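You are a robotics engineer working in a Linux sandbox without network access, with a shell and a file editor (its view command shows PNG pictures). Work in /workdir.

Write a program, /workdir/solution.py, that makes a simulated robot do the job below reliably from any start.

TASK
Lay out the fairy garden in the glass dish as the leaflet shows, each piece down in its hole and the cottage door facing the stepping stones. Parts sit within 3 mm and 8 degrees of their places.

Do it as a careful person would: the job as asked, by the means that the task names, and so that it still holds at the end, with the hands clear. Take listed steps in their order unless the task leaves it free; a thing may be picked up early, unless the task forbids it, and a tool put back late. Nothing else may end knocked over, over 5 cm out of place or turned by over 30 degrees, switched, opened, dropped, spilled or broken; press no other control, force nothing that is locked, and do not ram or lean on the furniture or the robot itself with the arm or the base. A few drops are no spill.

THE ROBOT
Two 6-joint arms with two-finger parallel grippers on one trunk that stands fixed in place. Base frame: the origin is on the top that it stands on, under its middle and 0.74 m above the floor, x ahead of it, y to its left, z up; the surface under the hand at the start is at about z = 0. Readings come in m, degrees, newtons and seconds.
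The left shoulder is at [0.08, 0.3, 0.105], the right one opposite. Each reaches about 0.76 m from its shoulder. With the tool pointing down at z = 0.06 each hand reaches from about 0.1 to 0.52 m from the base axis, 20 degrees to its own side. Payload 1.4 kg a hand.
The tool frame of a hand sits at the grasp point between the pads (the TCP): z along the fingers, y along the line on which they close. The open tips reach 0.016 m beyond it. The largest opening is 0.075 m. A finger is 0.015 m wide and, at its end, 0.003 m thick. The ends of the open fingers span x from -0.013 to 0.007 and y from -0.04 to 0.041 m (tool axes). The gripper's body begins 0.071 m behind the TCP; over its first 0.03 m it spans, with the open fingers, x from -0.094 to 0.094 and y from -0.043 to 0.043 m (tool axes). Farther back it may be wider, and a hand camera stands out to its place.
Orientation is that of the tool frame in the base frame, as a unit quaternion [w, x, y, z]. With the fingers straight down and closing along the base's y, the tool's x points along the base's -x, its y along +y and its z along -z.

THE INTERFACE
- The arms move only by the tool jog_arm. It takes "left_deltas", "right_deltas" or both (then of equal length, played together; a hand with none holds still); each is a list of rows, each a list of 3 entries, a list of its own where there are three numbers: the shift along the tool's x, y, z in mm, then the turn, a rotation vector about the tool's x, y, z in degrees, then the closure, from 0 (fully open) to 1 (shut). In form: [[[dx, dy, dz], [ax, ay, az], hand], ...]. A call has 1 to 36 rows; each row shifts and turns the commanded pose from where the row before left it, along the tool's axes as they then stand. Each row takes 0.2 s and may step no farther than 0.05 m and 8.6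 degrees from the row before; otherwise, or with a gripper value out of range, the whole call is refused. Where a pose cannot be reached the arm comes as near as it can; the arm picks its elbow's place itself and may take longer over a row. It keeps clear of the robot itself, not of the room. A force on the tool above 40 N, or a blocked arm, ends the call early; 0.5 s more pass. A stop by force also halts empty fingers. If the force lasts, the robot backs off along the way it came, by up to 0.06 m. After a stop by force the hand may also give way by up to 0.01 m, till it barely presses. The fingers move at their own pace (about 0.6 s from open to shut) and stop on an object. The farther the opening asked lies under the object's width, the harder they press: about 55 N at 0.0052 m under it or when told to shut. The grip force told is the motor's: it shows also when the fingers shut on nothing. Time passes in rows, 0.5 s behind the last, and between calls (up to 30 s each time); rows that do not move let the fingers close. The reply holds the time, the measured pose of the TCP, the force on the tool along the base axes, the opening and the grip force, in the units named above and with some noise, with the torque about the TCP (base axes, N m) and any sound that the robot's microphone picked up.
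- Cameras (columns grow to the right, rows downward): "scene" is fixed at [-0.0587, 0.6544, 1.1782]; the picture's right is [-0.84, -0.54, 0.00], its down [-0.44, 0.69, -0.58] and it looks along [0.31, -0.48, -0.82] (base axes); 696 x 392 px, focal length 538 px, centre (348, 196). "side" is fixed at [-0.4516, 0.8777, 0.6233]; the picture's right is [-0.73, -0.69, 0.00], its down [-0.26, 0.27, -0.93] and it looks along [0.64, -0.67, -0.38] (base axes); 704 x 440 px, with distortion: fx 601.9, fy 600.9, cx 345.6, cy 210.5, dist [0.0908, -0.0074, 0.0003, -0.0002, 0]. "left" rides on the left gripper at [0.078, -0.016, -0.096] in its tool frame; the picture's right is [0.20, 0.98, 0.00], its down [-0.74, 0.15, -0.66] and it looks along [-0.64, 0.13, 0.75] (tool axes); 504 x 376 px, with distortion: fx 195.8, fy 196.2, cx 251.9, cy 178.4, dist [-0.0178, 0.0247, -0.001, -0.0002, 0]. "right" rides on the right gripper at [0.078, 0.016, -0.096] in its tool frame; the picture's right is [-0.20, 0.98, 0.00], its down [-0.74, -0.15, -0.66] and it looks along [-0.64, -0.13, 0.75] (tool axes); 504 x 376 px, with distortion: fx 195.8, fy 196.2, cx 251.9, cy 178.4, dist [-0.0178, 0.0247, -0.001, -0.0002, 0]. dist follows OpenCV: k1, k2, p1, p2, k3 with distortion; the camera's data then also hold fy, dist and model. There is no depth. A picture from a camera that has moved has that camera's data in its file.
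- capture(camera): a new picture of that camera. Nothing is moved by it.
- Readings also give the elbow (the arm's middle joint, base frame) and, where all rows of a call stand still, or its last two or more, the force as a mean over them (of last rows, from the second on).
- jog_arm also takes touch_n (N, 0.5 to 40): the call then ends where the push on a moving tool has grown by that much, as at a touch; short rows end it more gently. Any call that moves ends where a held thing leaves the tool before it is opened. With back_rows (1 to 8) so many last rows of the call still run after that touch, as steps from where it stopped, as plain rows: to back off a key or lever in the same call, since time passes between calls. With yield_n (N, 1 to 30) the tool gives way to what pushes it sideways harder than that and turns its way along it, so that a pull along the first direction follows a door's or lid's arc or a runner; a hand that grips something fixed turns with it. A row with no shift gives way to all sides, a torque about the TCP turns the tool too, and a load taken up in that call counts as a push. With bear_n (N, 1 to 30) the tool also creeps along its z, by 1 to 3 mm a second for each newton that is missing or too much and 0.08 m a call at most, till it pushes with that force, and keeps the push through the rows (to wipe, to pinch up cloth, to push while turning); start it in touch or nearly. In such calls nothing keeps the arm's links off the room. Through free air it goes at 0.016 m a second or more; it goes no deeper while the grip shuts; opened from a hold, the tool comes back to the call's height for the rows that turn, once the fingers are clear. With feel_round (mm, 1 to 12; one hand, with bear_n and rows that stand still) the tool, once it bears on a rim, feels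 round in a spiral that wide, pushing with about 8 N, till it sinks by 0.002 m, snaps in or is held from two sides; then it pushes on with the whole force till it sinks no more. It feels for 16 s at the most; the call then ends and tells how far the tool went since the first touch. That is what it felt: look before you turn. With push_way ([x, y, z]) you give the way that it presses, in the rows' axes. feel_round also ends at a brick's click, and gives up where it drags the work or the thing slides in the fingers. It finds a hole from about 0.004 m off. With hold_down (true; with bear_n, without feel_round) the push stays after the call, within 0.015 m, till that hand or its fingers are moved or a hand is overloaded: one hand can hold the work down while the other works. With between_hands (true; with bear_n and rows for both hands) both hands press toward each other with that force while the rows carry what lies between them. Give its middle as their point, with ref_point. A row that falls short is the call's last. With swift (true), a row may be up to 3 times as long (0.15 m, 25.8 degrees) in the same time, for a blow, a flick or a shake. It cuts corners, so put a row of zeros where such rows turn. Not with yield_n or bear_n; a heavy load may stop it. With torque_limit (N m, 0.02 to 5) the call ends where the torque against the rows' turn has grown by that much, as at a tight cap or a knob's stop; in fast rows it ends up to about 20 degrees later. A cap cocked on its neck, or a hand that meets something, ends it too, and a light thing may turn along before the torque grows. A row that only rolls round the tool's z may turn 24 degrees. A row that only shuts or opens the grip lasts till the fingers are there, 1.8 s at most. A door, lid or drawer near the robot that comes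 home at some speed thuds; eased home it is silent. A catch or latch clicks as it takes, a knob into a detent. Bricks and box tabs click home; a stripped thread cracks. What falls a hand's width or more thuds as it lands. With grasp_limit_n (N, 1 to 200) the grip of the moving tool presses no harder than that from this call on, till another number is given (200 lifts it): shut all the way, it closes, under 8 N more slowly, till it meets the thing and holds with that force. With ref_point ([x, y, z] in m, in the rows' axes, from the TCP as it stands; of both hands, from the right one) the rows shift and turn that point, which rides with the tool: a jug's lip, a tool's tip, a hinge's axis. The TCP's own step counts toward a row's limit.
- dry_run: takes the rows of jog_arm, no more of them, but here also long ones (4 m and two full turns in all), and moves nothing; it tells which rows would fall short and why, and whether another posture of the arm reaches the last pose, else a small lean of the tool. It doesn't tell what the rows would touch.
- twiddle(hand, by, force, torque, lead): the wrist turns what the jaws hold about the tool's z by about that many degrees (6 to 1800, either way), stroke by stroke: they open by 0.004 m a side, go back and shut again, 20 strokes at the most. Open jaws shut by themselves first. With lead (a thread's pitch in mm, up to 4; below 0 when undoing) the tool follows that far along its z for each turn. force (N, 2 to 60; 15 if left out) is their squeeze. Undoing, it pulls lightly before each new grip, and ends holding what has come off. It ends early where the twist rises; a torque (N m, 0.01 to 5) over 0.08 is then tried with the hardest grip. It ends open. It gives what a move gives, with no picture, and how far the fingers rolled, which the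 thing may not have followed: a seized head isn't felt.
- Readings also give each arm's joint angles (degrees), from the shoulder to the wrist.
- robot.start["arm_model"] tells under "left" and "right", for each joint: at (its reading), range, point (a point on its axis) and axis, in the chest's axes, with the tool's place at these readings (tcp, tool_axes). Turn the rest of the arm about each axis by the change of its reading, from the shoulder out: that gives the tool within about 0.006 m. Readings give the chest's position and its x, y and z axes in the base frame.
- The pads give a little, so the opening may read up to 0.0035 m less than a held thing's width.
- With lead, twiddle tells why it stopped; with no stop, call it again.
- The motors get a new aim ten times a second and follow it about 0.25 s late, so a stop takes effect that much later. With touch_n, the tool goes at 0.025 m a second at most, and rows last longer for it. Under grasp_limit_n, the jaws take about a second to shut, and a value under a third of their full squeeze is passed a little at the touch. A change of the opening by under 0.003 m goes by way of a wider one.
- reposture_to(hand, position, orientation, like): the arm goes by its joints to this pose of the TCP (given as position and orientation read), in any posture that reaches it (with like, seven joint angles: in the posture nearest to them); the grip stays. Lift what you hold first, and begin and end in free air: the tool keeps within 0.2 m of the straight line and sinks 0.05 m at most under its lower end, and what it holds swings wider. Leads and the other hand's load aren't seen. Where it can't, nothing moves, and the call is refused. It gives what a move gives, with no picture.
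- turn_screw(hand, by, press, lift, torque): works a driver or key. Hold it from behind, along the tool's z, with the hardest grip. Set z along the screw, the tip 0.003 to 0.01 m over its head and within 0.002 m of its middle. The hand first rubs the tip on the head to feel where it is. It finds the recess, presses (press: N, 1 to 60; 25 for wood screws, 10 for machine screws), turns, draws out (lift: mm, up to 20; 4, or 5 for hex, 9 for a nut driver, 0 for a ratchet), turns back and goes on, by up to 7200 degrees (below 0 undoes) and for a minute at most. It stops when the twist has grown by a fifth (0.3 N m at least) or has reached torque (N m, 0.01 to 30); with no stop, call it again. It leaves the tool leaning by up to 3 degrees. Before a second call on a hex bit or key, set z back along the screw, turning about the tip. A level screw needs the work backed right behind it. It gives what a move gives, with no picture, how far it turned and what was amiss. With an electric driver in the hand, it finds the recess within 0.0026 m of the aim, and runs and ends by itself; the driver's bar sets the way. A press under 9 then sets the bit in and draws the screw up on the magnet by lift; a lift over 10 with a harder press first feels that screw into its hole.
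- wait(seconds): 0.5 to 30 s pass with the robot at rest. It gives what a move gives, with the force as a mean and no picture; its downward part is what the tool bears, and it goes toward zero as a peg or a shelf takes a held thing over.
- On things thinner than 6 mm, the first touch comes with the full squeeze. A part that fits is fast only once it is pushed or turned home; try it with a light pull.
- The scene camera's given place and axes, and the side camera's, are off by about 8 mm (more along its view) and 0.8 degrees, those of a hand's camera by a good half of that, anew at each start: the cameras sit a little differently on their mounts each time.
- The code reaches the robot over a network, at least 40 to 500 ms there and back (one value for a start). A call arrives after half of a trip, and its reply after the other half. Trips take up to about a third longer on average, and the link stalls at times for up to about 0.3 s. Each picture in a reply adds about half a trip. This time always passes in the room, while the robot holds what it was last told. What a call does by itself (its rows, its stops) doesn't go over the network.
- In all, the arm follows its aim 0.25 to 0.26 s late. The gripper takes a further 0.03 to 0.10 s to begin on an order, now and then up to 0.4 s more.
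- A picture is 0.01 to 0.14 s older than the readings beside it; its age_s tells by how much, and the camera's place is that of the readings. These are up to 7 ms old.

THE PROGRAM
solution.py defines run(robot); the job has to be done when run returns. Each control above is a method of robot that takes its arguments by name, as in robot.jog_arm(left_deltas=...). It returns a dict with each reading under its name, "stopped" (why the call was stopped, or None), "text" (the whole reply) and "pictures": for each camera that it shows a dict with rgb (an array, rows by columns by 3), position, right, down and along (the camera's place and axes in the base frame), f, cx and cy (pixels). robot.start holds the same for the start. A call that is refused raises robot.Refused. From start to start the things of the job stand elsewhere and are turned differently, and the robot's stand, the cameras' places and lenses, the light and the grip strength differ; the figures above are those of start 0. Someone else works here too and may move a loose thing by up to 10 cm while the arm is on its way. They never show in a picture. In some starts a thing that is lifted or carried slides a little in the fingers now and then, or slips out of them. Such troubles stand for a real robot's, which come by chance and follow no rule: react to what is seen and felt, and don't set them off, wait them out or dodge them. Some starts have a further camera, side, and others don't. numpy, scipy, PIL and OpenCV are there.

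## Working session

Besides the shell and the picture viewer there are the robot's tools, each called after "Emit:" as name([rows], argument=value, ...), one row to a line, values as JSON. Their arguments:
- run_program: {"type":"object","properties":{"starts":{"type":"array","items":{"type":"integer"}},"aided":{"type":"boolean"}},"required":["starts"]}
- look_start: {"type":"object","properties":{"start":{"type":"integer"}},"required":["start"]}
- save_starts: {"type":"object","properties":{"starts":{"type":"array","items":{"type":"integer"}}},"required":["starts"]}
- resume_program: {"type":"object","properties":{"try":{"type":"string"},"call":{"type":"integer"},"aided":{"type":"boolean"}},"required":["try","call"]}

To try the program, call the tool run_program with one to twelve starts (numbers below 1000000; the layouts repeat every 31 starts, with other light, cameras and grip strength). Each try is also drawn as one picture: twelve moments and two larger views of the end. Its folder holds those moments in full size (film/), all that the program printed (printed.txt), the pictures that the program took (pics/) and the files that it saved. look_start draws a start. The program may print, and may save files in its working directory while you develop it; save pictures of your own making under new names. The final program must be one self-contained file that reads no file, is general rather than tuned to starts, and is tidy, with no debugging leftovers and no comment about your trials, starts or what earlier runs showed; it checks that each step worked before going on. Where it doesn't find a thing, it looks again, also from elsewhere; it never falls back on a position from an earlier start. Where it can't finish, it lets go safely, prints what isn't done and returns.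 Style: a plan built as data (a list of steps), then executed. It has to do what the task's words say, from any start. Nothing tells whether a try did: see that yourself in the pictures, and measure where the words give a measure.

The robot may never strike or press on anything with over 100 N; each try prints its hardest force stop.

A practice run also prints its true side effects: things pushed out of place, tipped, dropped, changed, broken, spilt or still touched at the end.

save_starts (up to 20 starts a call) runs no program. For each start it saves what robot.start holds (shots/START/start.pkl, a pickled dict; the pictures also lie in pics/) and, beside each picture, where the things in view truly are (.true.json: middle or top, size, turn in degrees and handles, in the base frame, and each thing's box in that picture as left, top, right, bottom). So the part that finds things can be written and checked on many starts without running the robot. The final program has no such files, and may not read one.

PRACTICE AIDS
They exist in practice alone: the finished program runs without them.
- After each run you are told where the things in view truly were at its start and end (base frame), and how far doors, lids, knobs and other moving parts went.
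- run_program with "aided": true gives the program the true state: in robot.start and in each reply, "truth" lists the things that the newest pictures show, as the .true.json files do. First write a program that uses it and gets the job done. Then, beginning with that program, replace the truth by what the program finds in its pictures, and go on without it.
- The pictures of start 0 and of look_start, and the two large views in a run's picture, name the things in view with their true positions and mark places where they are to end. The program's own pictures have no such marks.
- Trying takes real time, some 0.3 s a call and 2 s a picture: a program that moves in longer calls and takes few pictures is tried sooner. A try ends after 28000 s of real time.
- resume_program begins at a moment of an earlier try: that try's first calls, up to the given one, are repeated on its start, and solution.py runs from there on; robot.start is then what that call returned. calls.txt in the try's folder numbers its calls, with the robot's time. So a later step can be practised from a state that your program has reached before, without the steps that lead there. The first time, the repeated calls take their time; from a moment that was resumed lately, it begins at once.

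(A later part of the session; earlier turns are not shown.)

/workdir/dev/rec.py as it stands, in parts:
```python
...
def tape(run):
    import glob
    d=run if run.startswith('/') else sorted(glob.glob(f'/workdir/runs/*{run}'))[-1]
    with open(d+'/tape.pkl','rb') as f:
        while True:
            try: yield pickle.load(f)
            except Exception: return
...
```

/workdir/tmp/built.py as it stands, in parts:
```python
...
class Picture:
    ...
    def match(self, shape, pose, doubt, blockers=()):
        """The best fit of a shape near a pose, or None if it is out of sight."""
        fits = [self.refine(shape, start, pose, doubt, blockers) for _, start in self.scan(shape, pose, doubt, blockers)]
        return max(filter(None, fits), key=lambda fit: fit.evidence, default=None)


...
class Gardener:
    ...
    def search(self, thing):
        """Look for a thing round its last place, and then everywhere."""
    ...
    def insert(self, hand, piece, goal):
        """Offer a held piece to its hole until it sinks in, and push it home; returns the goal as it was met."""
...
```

View /workdir/tmp/a.png

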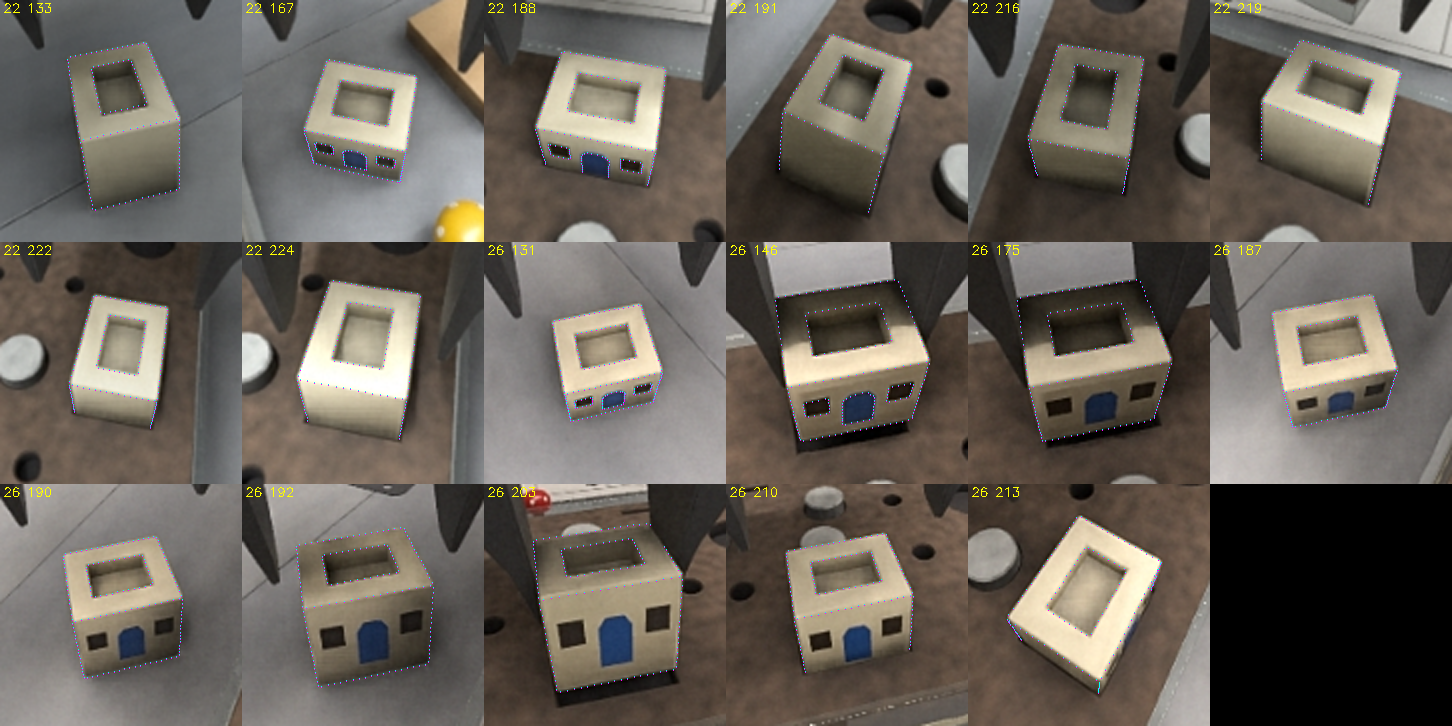

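```bash
cd /workdir; cat > dev/ln.py <<'E'
import sys,glob,re,collections
T=collections.defaultdict(list)
for run in sys.argv[1:]:
  for d in sorted(glob.glob(f'/workdir/runs/{run}*')):
    cur=None
    for l in open(d+'/out.txt'):
        m=re.match(r'(\d+) ROUTE (.*?) (left|right)',l)
        if m: cur=[0,d.split('start')[1]+':'+m[1]];T[m[2].split()[-1]].append(cur)
        if ' landed ' in l and cur: cur[0]+=1
for k,v in T.items(): v=[x for x in v if x[0]];print(k,len(v),'first',sum(x[0]==1 for x in v),[f'{b}x{a}' for a,b in v if a>1])
E
python dev/ln.py 018; cat > dev/mv.py <<'E'
# things that moved while not being the routed piece
import sys,glob,re;sys.path.insert(0,'/workdir/dev')
from rec import tape
import numpy as np
TN={'pond':'toy pond','stone':'stepping stone','cottage':'toy cottage','roof':'cottage roof','chimney':'chimney pot','fern':'button fern','moss':'moss plug','fence':'picket fence'}
for run in sys.argv[1:]:
  for d in sorted(glob.glob(f'/workdir/runs/{run}*')):
    R=[(int(m[1]),TN.get(m[2],m[2])) for l in open(d+'/out.txt') if (m:=re.match(r'(\d+) ROUTE (.*?) (left|right)',l))];S={};o=[]
    for i,(n,k,r) in enumerate(tape(d)):
        if isinstance(r,str) or n not in('capture','start'): continue
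        cur=[b for a,b in R if a<i][-1:]
        for u in r.get('truth') or []:
            L=S.setdefault(u['name'],[]);c=np.array(u['centre']);ds=[np.linalg.norm(c-x[0]) for x in L]
            if ds and min(ds)<.0035: L[int(np.argmin(ds))][1]=i;continue
            if i>46 and L and [u['name']]!=cur and not re.search('tube|oak|leaflet',u['name']): x=L[int(np.argmin(ds))];o.append(f"{u['name']} {x[1]}-{i} {x[0]}->{c} t{u['tilt']} during {cur}")
            L.append([c,i])
    print(d[-7:],*o,sep='\n  ')
E
python dev/mv.py 018; dev/lg 018_start4 204 215; dev/lg 018_start19 156 189 "facing"
```

```text
pond 8 first 8 []
stone 15 first 15 []
cottage 11 first 9 ['26:126x6', '5:491x2']
roof 9 first 8 ['26:235x2']
chimney 6 first 5 ['30:186x4']
toadstool 25 first 25 []
fern 17 first 16 ['30:394x2']
moss 7 first 6 ['19:504x2']
fence 14 first 9 ['19:543x3', '3:477x2', '30:531x3', '4:442x3', '4:506x3']
start19
  yellow toadstool 176-183 [ 0.225 -0.054  0.023]->[ 0.225 -0.067  0.01 ] t77 during ['cottage roof']
_start2
start22
start26
_start3
start30
_start4
_start5
204 DRY left hand would fall short: row 3, 4, 5 (row 3: the arm would meet the robot's body; short by 007 m and 1.0 degrees; no clear posture reaches the last pose from h
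Setback: the left hand would come too near the robot.
204 ROUTE cottage left cost 20.0 tilt 35 width 44 None [-104.7 -3.4 145.0 65.6 -23.9 39.4]
208 sight cottage 0.90 [0 0 0 0 0 -0.0] | err [-0.2 -0.7 0] tilt 0/0 foot 0
208 facing 0.97 0.99
209 DRY left hand would fall short: row 4, 5 (row 4: the arm would meet the robot's body; short by 006 m and 1.0 degrees; no clear posture reaches the last pose from here
Setback: the left hand would come too near the robot.
209 ROUTE yellow toadstool right cost 1.9 tilt 10 width 24 right toadstool [15.5 0.2 126.6 60.6 -1.2 2.2]
214 sight yellow toadstool 00 [0 0 0 0 0 0] | err [-33.3 48.1 12.7] tilt 0/77 foot -0.012
Setback: the yellow toadstool is not where it was.
Looking for the yellow toadstool.
156 verify 0.78 True [0.3 0 0.1 0.1 -0.1 -0.1] | err [0.5 -0.3 -0.0] tilt 0/0 foot 042
156 ROUTE roof right cost 14.9 tilt 20 width 52 None [72.5 18.8 112.3 64.5 -10.7 32.2]
161 sight roof 0.68 [0 0 -0.1 0 -0.1 -0.0] | err [-0.8 2.3 -0.5] tilt 0/0 foot 0
163 hover 0 [-1.5 0.2 -1.1] [-0.2 0.1 0.2]
164 sight roof 0.67 [0 0 0 0.1 0 0] | err [-0.6 2.4 -0.5] tilt 0/0 foot 0
166 hover 0 [0.2 -1.0 -0.5] [0 0.3 -0.1]
168 down [-0.1 -0.1 0 -0.7 0.1 0.6] | err [-0.6 2.4 -0.5] tilt 0/0 foot 0
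170 held 51.20 [0 0 0 0.6 0 -0.6] | err [-0.4 2.0 -0.5] tilt 0/1 foot 0
174 watch [66.7 nan] [-0.4 -1.1 -0.5 -0.6 0 -1.3] | err [-0.1 2.6 0.5] tilt 2/1 foot 033
175 hover 0 [0.6 1.0 0.8] [0.1 0 0.1]
176 watch [65.8 nan] [-0.1 0 -0.1 0.1 0 -0.2] | err [0.3 2.3 1.4] tilt 0/1 foot 004
177 hover 0 [-0.4 0.3 0.4] [0.1 -0.1 0]
179 landed 0 -0.3 of 0 [-0.5 -0.5 0.2 -0.3 -1.2 -0.3] [0.4 -0.9 8.0] | err [0.5 3.1 -0.2] tilt 1/2 foot -0.001
183 verify 0.69 False | err [0.2 2.2 -0.5] tilt 0/0 foot 0
183 ROUTE roof left cost 0.2 tilt 0 width 52 cottage top [-74.2 27.9 92.1 59.7 2.7 -73.9]
188 sight roof 0.66 [0 0 0 0.2 0.1 0] | err [0.4 2.4 -0.5] tilt 0/0 foot 0
188 gone yellow toadstool 02 | err [0.1 16.4 12.7] tilt 0/77 foot -0.009
189 hover 0 [-0.5 -1.8 0.6] [-0.2 -0.4 0.3]
```

```bash
cd /workdir; ls; ls src dev; wc -l src/*; ls runs | tail -30; df -h /workdir | tail -1; nproc; free -g
```

```text
dev
pics
runs
shots
solution.py
src
start0
tmp
dev:
__pycache__
ba.py
ba2.py
ba3.py
base.py
build.py
cal.py
cal2.py
ck.py
core.py
cu.py
devtail.py
dims.py
ds.py
dump.py
ed.py
feas.py
fing.py
fr.py
fr2.py
geo.py
k0.py
kc.py
kc2.py
kc3.py
kin.py
lay.py
lg
ln.py
mont.py
mv.py
o1.py
o2.py
o3.py
pr.py
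pr2.py
pr3.py
q1.py
q2.py
q3.py
q4.py
q5.py
q6.py
rec.py
sc.py
sm.py
sv.py
t1.py
t2.py
top.py
truth.py
vis.py

src:
p1_geometry.py
p2_shapes.py
p2b_kit.py
p3_vision.py
p4_belief.py
p5_world.py
p6_hand.py
p7_routes.py
p8_gardener.py
p9_plan.py
   163 src/p1_geometry.py
   162 src/p2_shapes.py
   106 src/p2b_kit.py
   235 src/p3_vision.py
   115 src/p4_belief.py
   363 src/p5_world.py
   367 src/p6_hand.py
   138 src/p7_routes.py
   356 src/p8_gardener.py
    36 src/p9_plan.py
  2041 total
008_start16
009_start16
010_start1
010_start15
010_start19
010_start21
010_start23
010_start30
011_start3
012_start3
013_start3
014_start3
015_start3
016_start0
016_start2
016_start3
016_start4
016_start5
016_start7
017_start0
017_start3
017_start4
018_start19
018_start2
018_start22
018_start26
018_start3
018_start30
018_start4
018_start5
/dev/vda        252G  5.9G   76G   8% /
2
               total        used        free      shared  buff/cache   available
Mem:               3           0           2           0           1           3
Swap:              0           0           0
```

```bash
cd /workdir; cat src/p1*.py src/p2*.py
```

```text
"""Lay out the fairy garden in the glass dish, step by step as the leaflet shows.

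The hand cameras find every thing by matching a solid model of it. One Kalman filter holds
the places of the things together with the errors of the arms and cameras, so each picture
also calibrates the robot. PLAN, at the end of the file, lists the steps.
"""
import itertools
from collections import namedtuple
from functools import cached_property, lru_cache

import cv2
import numpy as np
from scipy.linalg import block_diag
from scipy.spatial import ConvexHull
from scipy.spatial.transform import Rotation

MM = 0.001
DEG = np.pi / 180
X, Y, Z = range(3)
UP = np.array([0.0, 0.0, 1.0])


# ----------------------------------------------------------------------------- geometry
# Poses are 4x4 matrices; most helpers also take stacks of them. A small change of a pose
# is six numbers: a turn about its own origin, then a shift, both in its parent's axes.

def shift(offset):
    offset = np.asarray(offset, float)
    pose = np.zeros(offset.shape[:-1] + (4, 4)) + np.eye(4)
    pose[..., :3, 3] = offset
    return pose


def turn(axis, angle):
    angle = np.asarray(angle, float)
    i, j = (axis + 1) % 3, (axis + 2) % 3
    pose = np.zeros(angle.shape + (4, 4)) + np.eye(4)
    pose[..., i, i] = pose[..., j, j] = np.cos(angle)
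    pose[..., j, i] = np.sin(angle)
    pose[..., i, j] = -pose[..., j, i]
    return pose


def origin(pose):
    return pose[..., :3, 3]


def raised(pose, height):
    return shift(np.multiply.outer(height, UP)) @ pose


def inverse(pose):
    result = np.zeros_like(pose)
    result[..., :3, :3] = np.swapaxes(pose[..., :3, :3], -1, -2)
    result[..., :3, 3] = -np.einsum("...ji,...j->...i", pose[..., :3, :3], origin(pose))
    result[..., 3, 3] = 1
    return result


def apply(pose, points):
    """Points (n x 3) of a pose's frame, in its parent's frame."""
    return points @ np.swapaxes(pose[..., :3, :3], -1, -2) + origin(pose)[..., None, :]


def nudged(pose, step):
    step = np.asarray(step, float)
    result = shift(origin(pose) + step[..., 3:])
    result[..., :3, :3] = Rotation.from_rotvec(step[..., :3]).as_matrix() @ pose[..., :3, :3]
    return result


def change(start, end):
    """The step that nudges one pose into another."""
    rotation = Rotation.from_matrix(end[..., :3, :3] @ np.swapaxes(start[..., :3, :3], -1, -2))
    return np.concatenate([rotation.as_rotvec(), origin(end) - origin(start)], -1)


def near(pose, other, distance, angle):
    step = change(pose, other)
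    return (length(step[..., 3:]) < distance) & (length(step[..., :3]) < angle)


def adjoint(pose):
    rotation = pose[:3, :3]
    x, y, z = origin(pose)
    result = np.zeros((6, 6))
    result[:3, :3] = result[3:, 3:] = rotation
    result[3:, :3] = np.array([[0, -z, y], [z, 0, -x], [-y, x, 0]]) @ rotation
    return result


def length(vector):
    return np.sqrt(np.square(vector).sum(-1))


def unit(vector):
    return vector / np.maximum(length(vector), 1e-12)[..., None]


def spread(tilt, yaw, across, height):
    """Standard deviations of a pose, from degrees and millimetres."""
    return np.array([tilt * DEG, tilt * DEG, yaw * DEG, across * MM, across * MM, height * MM])


def grid(*axes):
    """Every combination of the given values, one to a row."""
    return np.stack(np.meshgrid(*axes, indexing="ij"), -1).reshape(-1, len(axes)).astype(float)


# --------------------------------------------------------------------------- kinematics

SHOULDER = {"left": np.array([0.06, 0.3, 0.105]), "right": np.array([0.06, -0.3, 0.105])}
JOINT_AXES = (Z, Y, Y, Y, X, Z)
JOINT_STEPS = shift([(0, 0, 0), (0.02, 0, 0), (0, 0, 0.264), (-0.06, 0, 0.245), (0, 0, 0.074), (0, 0, 0)])
WRIST_TO_TOOL = np.array([0.044, 0, 0.1663])
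JOINT_LOW = np.array([-148, -88, 2, -88, -88, -118]) * DEG
JOINT_HIGH = np.array([148, 118, 175, 88, 88, 118]) * DEG
LINK_MASSES = np.array([0, 1.3, 1.0, 0.45, 0.4, 0.7])
LINK_CENTRES = shift([(0, 0, 0), (0, 0, 0.13), (-0.05, 0, 0.12), (-0.04, 0, 0.06), (0, 0, 0.01), (0.015, 0, 0.08)])


def link_poses(joints):
    """Poses of the six links and of the tool, from the shoulder."""
    poses, pose = [], np.eye(4)
    for k, axis in enumerate(JOINT_AXES):
        pose = pose @ JOINT_STEPS[k] @ turn(axis, joints[..., k])
        poses.append(pose)
    return poses + [pose @ shift(WRIST_TO_TOOL)]


def joint_angles(tool):
    """Joint angles for a tool pose given from the shoulder; NaN where it is too far."""
    wrist = origin(tool) - tool[..., :3, :3] @ WRIST_TO_TOOL
    swing = np.arctan2(wrist[..., Y], wrist[..., X])
    local = turn(Z, -swing) @ tool
    lean = -np.arcsin(np.clip(local[..., Y, Z], -1, 1))
    pitch = np.arctan2(local[..., X, Z], local[..., Z, Z]) % (2 * np.pi)
    rest = turn(X, -lean) @ turn(Y, -pitch) @ local
    roll = np.arctan2(rest[..., Y, X], rest[..., X, X])
    out = length(wrist[..., :2]) - 0.02 - 0.074 * np.sin(pitch)
    up = wrist[..., Z] - 0.074 * np.cos(pitch)
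    upper, fore = 0.264, np.hypot(0.245, 0.06)
    cosine = (out ** 2 + up ** 2 - upper ** 2 - fore ** 2) / (2 * upper * fore)
    bend = np.arccos(np.where(abs(cosine) <= 1, cosine, np.nan))
    lift = np.arctan2(out, up) - np.arctan2(fore * np.sin(bend), upper + fore * np.cos(bend))
    elbow = bend + np.arctan2(0.06, 0.245)
    return np.stack([swing, lift, elbow, pitch - lift - elbow, lean, roll], -1)


def gravity_torques(joints):
    links = link_poses(joints)
    torques, mass, moment = [], 0.0, 0.0
    for k in reversed(range(6)):
        mass += LINK_MASSES[k]
        moment = moment + LINK_MASSES[k] * origin(links[k] @ LINK_CENTRES[k])
        lever, axis = moment - mass * origin(links[k]), links[k][..., :3, JOINT_AXES[k]]
        torques.append(9.8 * (lever[..., X] * axis[..., Y] - lever[..., Y] * axis[..., X]))
    return np.stack(torques[::-1], -1)


def joint_room(joints):
    """How far the tightest joint is from its limit; negative where out of reach."""
    return np.nan_to_num(np.minimum(joints - JOINT_LOW, JOINT_HIGH - joints).min(-1), nan=-1.0)
# ------------------------------------------------------------------------------- shapes
# Sizes are in millimetres. A model's origin is the middle of its foot.

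# Paint: trapezoids of hue (degrees), saturation, brightness (the table's is 1) and, where
# given, brightness against the surroundings.
ANY = (-999, -998, 998, 999)
PAINTS = {
    "red": ((-18, -8, 11, 14.5), (0.25, 0.42, 2, 3), (0.1, 0.2, 8, 9)),
    "terracotta": ((10, 14, 22, 26), (0.28, 0.42, 2, 3), (0.12, 0.22, 8, 9)),
    "yellow": ((35, 39.5, 58, 66), (0.33, 0.48, 2, 3), (0.2, 0.38, 8, 9)),
    "green": ((54, 64, 125, 145), (0.15, 0.3, 2, 3), (0.04, 0.1, 8, 9)),
    "blue": ((180, 192, 235, 250), (0.12, 0.28, 2, 3), (0.12, 0.22, 8, 9)),
    "wood": ((24, 29, 39, 48), (0.24, 0.33, 0.6, 0.72), (0.45, 0.7, 8, 9)),
    "soil": ((12, 20, 33, 40), (0.13, 0.21, 0.42, 0.52), (0.2, 0.32, 0.98, 1.2)),
    "cream": ((28, 35, 62, 75), (0.06, 0.13, 0.33, 0.42), (0.2, 0.4, 8, 9)),
    "dark": (ANY, (-2, -1, 0.45, 0.6), (-2, -1, 0.45, 0.62)),
    "pale": (ANY, (-2, -1, 0.28, 0.42), (0.15, 0.33, 8, 9)),
    "light": (ANY, (-2, -1, 0.2, 0.3), (0.6, 0.8, 8, 9), (1.02, 1.14, 8, 9)),
    "paper": (ANY, (-2, -1, 0.18, 0.26), (1.1, 1.25, 8, 9)),
}
PAINT_INDEX = {name: k for k, name in enumerate(PAINTS)}

# Samples along edges and over faces. An edge with a `side` of 1 is dark on its left.
Edges = namedtuple("Edges", "point along face other_face sharp side trust")
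Spots = namedtuple("Spots", "point face area paint")


def ring(radius, z, x=0.0, y=0.0, count=32):
    angle = np.arange(count) * 2 * np.pi / count
    return np.c_[x + radius * np.cos(angle), y + radius * np.sin(angle), np.full(count, z)]


def rectangle(half_x, half_y, z, x=0.0, y=0.0):
    return np.array([(x + i * half_x, y + j * half_y, z) for i, j in ((1, 1), (-1, 1), (-1, -1), (1, -1))])


def turned(*profile):
    """A body of revolution through (radius, height) pairs."""
    return np.vstack([ring(radius, z, count=32 if len(profile) < 4 else 20) for radius, z in profile])


def box(half_x, half_y, bottom, top, x=0.0, y=0.0):
    return np.vstack([rectangle(half_x, half_y, z, x, y) for z in (bottom, top)])


def joined(parts):
    return type(parts[0])(*map(np.concatenate, zip(*parts)))


def subset(samples, keep):
    return type(samples)(*(field[keep] for field in samples))


def sample_edge(start, end, face, other_face, step, side, trust):
    count = int(np.ceil(length(end - start) / step))
    points = start + np.outer((np.arange(count) + 0.5) / count, end - start)
    sharp = face is other_face or face @ other_face < 0.8
    fields = ((end - start) / count, face, other_face, sharp, side, trust)
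    return Edges(points, *(np.repeat([field], count, 0) for field in fields))


def sample_faces(triangles, faces, step, paint):
    areas = length(np.cross(triangles[:, 1] - triangles[:, 0], triangles[:, 2] - triangles[:, 0])) / 2
    count = int(np.clip(areas.sum() / (2 * step) ** 2, 8, 120))
    random = np.random.default_rng(0)
    which = np.searchsorted(np.cumsum(areas), (np.arange(count) + 0.5) / count * areas.sum())
    points = np.einsum("nk,nkd->nd", random.dirichlet((2, 2, 2), count), triangles[which])
    return Spots(points, faces[which], np.full(count, areas.sum() / count), np.full(count, PAINT_INDEX[paint]))


class Solid:
    """A convex body. `trust` says how well its edges show in pictures."""

    def __init__(self, points, paint=None, trust=1.0):
        self.hull = ConvexHull(np.asarray(points, float) * MM)
        self.corners = self.hull.points[self.hull.vertices]
        self.planes = np.unique(self.hull.equations.round(7), axis=0)
        self.centre = (self.corners.min(0) + self.corners.max(0)) / 2
        self.radius = length(self.corners - self.centre).max()
        self.paint, self.trust = paint, trust

    def edges(self, step):
        faces = self.hull.equations[:, :3]
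        for i, (corners, neighbours) in enumerate(zip(self.hull.simplices, self.hull.neighbors)):
            for k, j in enumerate(neighbours):
                if j > i and faces[i] @ faces[j] < 0.9999:
                    start, end = self.hull.points[np.delete(corners, k)]
                    yield sample_edge(start, end, faces[i], faces[j], step, 0, self.trust)

    def spots(self, step):
        return sample_faces(self.hull.points[self.hull.simplices], self.hull.equations[:, :3], step, self.paint)

    def hides(self, eye, points):
        """Which of the points lie behind or inside the body, as seen from the eye."""
        normals, offsets = self.planes[:, :3], self.planes[:, 3] + 0.15 * MM
        at_eye = normals @ eye + offsets
        rate = (points - eye) @ normals.T
        crossing = -at_eye / np.where(abs(rate) < 1e-12, 1e-12, rate)
        enters = np.where(rate < 0, crossing, 0).max(1)
        leaves = np.where(rate >= 0, crossing, 1).min(1)
        return enters < np.minimum(leaves, 1)


class Patch:
    """A flat mark or a hole's mouth; its corners run anticlockwise as seen from outside."""

    def __init__(self, points, paint=None, trust=1.0, darker=True):
        self.corners = np.asarray(points, float) * MM
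        self.face = unit(np.cross(self.corners[1] - self.corners[0], self.corners[2] - self.corners[1]))
        self.paint, self.trust, self.darker = paint, trust, darker

    def edges(self, step):
        for start, end in zip(self.corners, np.roll(self.corners, -1, 0)):
            yield sample_edge(start, end, self.face, self.face, step, int(self.darker), self.trust)

    def spots(self, step):
        fan = np.stack([self.corners, np.roll(self.corners, -1, 0), 0 * self.corners + self.corners.mean(0)], 1)
        return sample_faces(fan, np.tile(self.face, (len(fan), 1)), step, self.paint)


class Stroke:
    """An open line that shows from one side."""

    paint, trust = None, 1.0

    def __init__(self, points, face):
        self.corners, self.face = np.asarray(points, float) * MM, np.asarray(face, float)

    def edges(self, step):
        for start, end in itertools.pairwise(self.corners):
            yield sample_edge(start, end, self.face, self.face, step, 0, self.trust)


class Shape:
    """What a thing looks like and what room it takes. A `rough` one has edges that stray from the model's."""

    def __init__(self, *parts, step=2.5, rough=1.0):
        self.solids = [part for part in parts if isinstance(part, Solid)]
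        self.edges = joined([edge for part in parts if part.trust for edge in part.edges(step * MM)])
        self.spots = joined([part.spots(step * MM) for part in parts if part.paint])
        corners = np.vstack([solid.corners for solid in self.solids])
        self.corners = corners[ConvexHull(corners).vertices]
        self.centre = (corners.min(0) + corners.max(0)) / 2
        self.radius = length(corners - self.centre).max()
        self.rough = rough + (self.radius / 0.16) ** 6


# Cross sections of a finger: z, front x, back x, and inner and outer y from the pad.
FINGER = np.array([(16, 5.5, -7.5, -0.2, 2.7), (-10.5, 5.4, -31.1, 1.2, 7.5),
                   (-42, 5.5, -59.1, 2.8, 20.5), (-66, 5.5, -80, 4, 25)])


@lru_cache
def fingers_shape(opening):
    """The gripper as its own camera sees it."""
    parts = [Solid(box(45, 50, -120, -64, x=-40), trust=0)]
    for side in (1, -1):
        cuts = np.array([[(x, side * (y + opening / 2), z) for x in (front, back) for y in (inner, outer)]
                         for z, front, back, inner, outer in FINGER])
        parts += [Solid(np.vstack(pair), "dark", trust=0) for pair in itertools.pairwise(cuts)]
        parts.append(Stroke([cuts[2, 2], cuts[0, 2], cuts[0, 0], *cuts[:3, 1]], (1, 0, 0)))
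    return Shape(*parts)
# ------------------------------------------------------------------------------ the kit

SOIL = 50
# The dish's holes: x, y, depth, and the radius or the two half sides. The cottage is at +y.
HOLES = {
    "pond": (78, -25, 6, 23.35),
    "door stone": (4, 0, 6, 13.35),
    "gate stone": (-3, -40, 6, 13.35),
    "cottage": (0, 50, 8, 23.1, 19.1),
    "right toadstool": (48, 18, 14, 6.1),
    "left toadstool": (-48, 14, 14, 6.1),
    "front toadstool": (-46, -36, 14, 6.1),
    "left fern": (-95, 52, 16, 18.3),
    "right fern": (95, 52, 16, 18.3),
    "moss": (-96, -26, 10, 19.35),
    "left fence": (-62, -75, 10, 27, 3.05),
    "right fence": (58, -75, 10, 27, 3.05),
}
# Seats on other pieces: that piece, the height of the seat on it, and its depth.
MOUNTS = {"cottage top": ("cottage", 33.1, 9), "roof peg": ("roof", 30, 11)}
HOLDER_SLOTS = shift([(50 * MM, 0, 11 * MM), (85 * MM, 0, 11 * MM)]) @ turn(Z, 90 * DEG)
GLASS_RIM = [Solid(wall) for side in (1, -1)
             for wall in (box(1.5, 92, 0, 56, x=133.5 * side), box(135, 1.5, 0, 56, y=90.5 * side))]


@lru_cache
def dish_shape(filled=frozenset()):
    mouths = [ring(*size, SOIL, x, y, 24) if len(size) == 1 else rectangle(*size, SOIL, x, y)
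              for name, (x, y, _, *size) in HOLES.items() if name not in filled]
    return Shape(Solid(box(135, 92, 0, SOIL), trust=0), Patch(rectangle(131, 88, SOIL), "soil", 0.05, darker=False),
                 *(Patch(mouth, "dark") for mouth in mouths), step=5)


def holder_shape():
    holes = [Patch(ring(7, 20, x, count=16), trust=2) for x in (-75, -30, 15)]
    return Shape(Solid(box(100, 37.5, 0, 20), "wood", trust=0.4), *holes, step=5)


def cottage_shape():
    def on_front(outline, paint):
        return Patch([(x, -18.2, z) for x, z in outline], paint, trust=0.5)
    door = on_front([(-5.6, 8), (5.6, 8), (5.6, 26), (2.5, 30), (-2.5, 30), (-5.6, 26)], "blue")
    windows = [on_front(rectangle(4.2, 5.2, 0, x, 25.3)[:, :2], "dark") for x in (-14.3, 14.3)]
    return Shape(Solid(box(22.1, 18.05, 0, 42.1), "cream"), Patch(rectangle(12.85, 8.8, 42.1)), door, *windows)


def roof_shape():
    tiles = Solid(np.vstack([rectangle(26.2, 22.5, 9), rectangle(26.1, 7.2, 30)]), "red")
    return Shape(tiles, Solid(box(12, 8, 0, 9), trust=0), Solid(turned((2.85, 30), (2.85, 41))))


def toadstool_shape(paint):
    cap = turned((5, 28), (9, 29.8), (11.8, 31.7), (12, 34), (11.9, 37.5), (10.8, 41), (8.6, 43.6), (4.5, 45.5))
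    return Shape(Solid(cap, paint), Solid(turned((4.9, 0), (4.9, 28)), "pale"))


def fence_shape():
    pickets = [np.vstack([box(3.5, 2, 11, 32.7, x), [(x, 2, 37.2), (x, -2, 37.2)]]) for x in np.arange(-2, 3) * 11.25]
    rails = [Solid(box(26, 2, 0, 11), trust=0.7), Solid(box(25, 1.5, 22.5, 26.5), trust=0.5)]
    return Shape(*rails, *(Solid(picket, "pale") for picket in pickets))


def plant_shape(radius, height, leaves, rough):
    plug = Solid(turned((radius, 0), (radius + 0.2, height)), "dark")
    return Shape(plug, Solid(turned(*leaves), "green", trust=0), rough=rough)


def leaflet_shape():
    sheet = [(0, 210, 0), (0, -210, 0), (134, -210, 264), (134, 210, 264)]
    stand = Solid(sheet + [(193, 210, 0), (193, -210, 0)], trust=0)
    return Shape(stand, Patch(sheet, "paper", darker=False), step=12)


# A way to pinch a piece: the height on it, the turn of the jaws' line from its y, the width there,
# what this grip costs more than the best one, and how far the hand may be pitched about the jaws' line.
Grip = namedtuple("Grip", "height angle width cost pitches", defaults=(0, (-140, 140)))
TOADSTOOL_GRIPS = (Grip(34, 0, 24), Grip(18, 0, 10, 10, (-120, -85)))

# mark: the paint that gives a thing away, and the height and radius of that patch of paint.
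# yaws: the turns about its upright that leave it the same; none for a round thing.
# tips: the ways it can have fallen over, as turns about x and y.
Kind = namedtuple("Kind", "shape mark yaws tips grips", defaults=((), ()))
ROLLED = ((0, 90),)
LEANING = ((0, 30), (0, 55), (0, 77))
KINDS = {
    "dish": Kind(dish_shape(), ("soil", SOIL, (131, 88)), (0,)),
    "holder": Kind(holder_shape(), ("wood", 18, (100, 38)), (0,)),
    "leaflet": Kind(leaflet_shape(), ("paper", 0, (210,)), (0,)),
    "pond": Kind(Shape(Solid(turned((21.9, 0), (22, 16.1))), Patch(ring(17.8, 16.1), "blue", darker=False)),
                 ("blue", 16, 18), (), ROLLED, [Grip(14, 0, 44)]),
    "roof": Kind(roof_shape(), ("red", 20, 24), (0, 180), ((32, 0), (126, 0), (0, 90)),
                 [Grip(18, 90, 52), Grip(9, 0, 45, 15)]),
    "fern": Kind(plant_shape(17, 30, ((5, 30), (17, 58), (14, 80)), rough=1.5),
                 ("green", 52, 17), (), ROLLED, [Grip(25, 0, 36)]),
    "moss": Kind(plant_shape(18.1, 22, ((18.2, 22), (14, 31), (5, 36)), rough=3),
                 ("green", 28, 18), (), ROLLED, [Grip(19, 0, 36)]),
    "red toadstool": Kind(toadstool_shape("red"), ("red", 37, 12), (), LEANING, TOADSTOOL_GRIPS),
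    "yellow toadstool": Kind(toadstool_shape("yellow"), ("yellow", 37, 12), (), LEANING, TOADSTOOL_GRIPS),
    "cottage": Kind(cottage_shape(), ("cream", 38, 22), (0,), ((90, 0), (-90, 0), (0, 90), (0, -90)),
                    [Grip(30, 0, 36), Grip(30, 90, 44)]),
    "chimney": Kind(Shape(Solid(turned((7.1, 0), (7.1, 19.7)), "terracotta"), Patch(ring(3.4, 19.7, count=16))),
                    ("terracotta", 13, 8), (), ROLLED, [Grip(14, 0, 14)]),
    "stone": Kind(Shape(Solid(turned((11.9, 0), (11.95, 15)), "pale")), ("light", 15, 12), (), ROLLED,
                  [Grip(13.5, 0, 24)]),
    "fence": Kind(fence_shape(), ("light", 24, 20), (0, 180), ((90, 0),), [Grip(26, 90, 52), Grip(28, 0, 4, 10)]),
}
```

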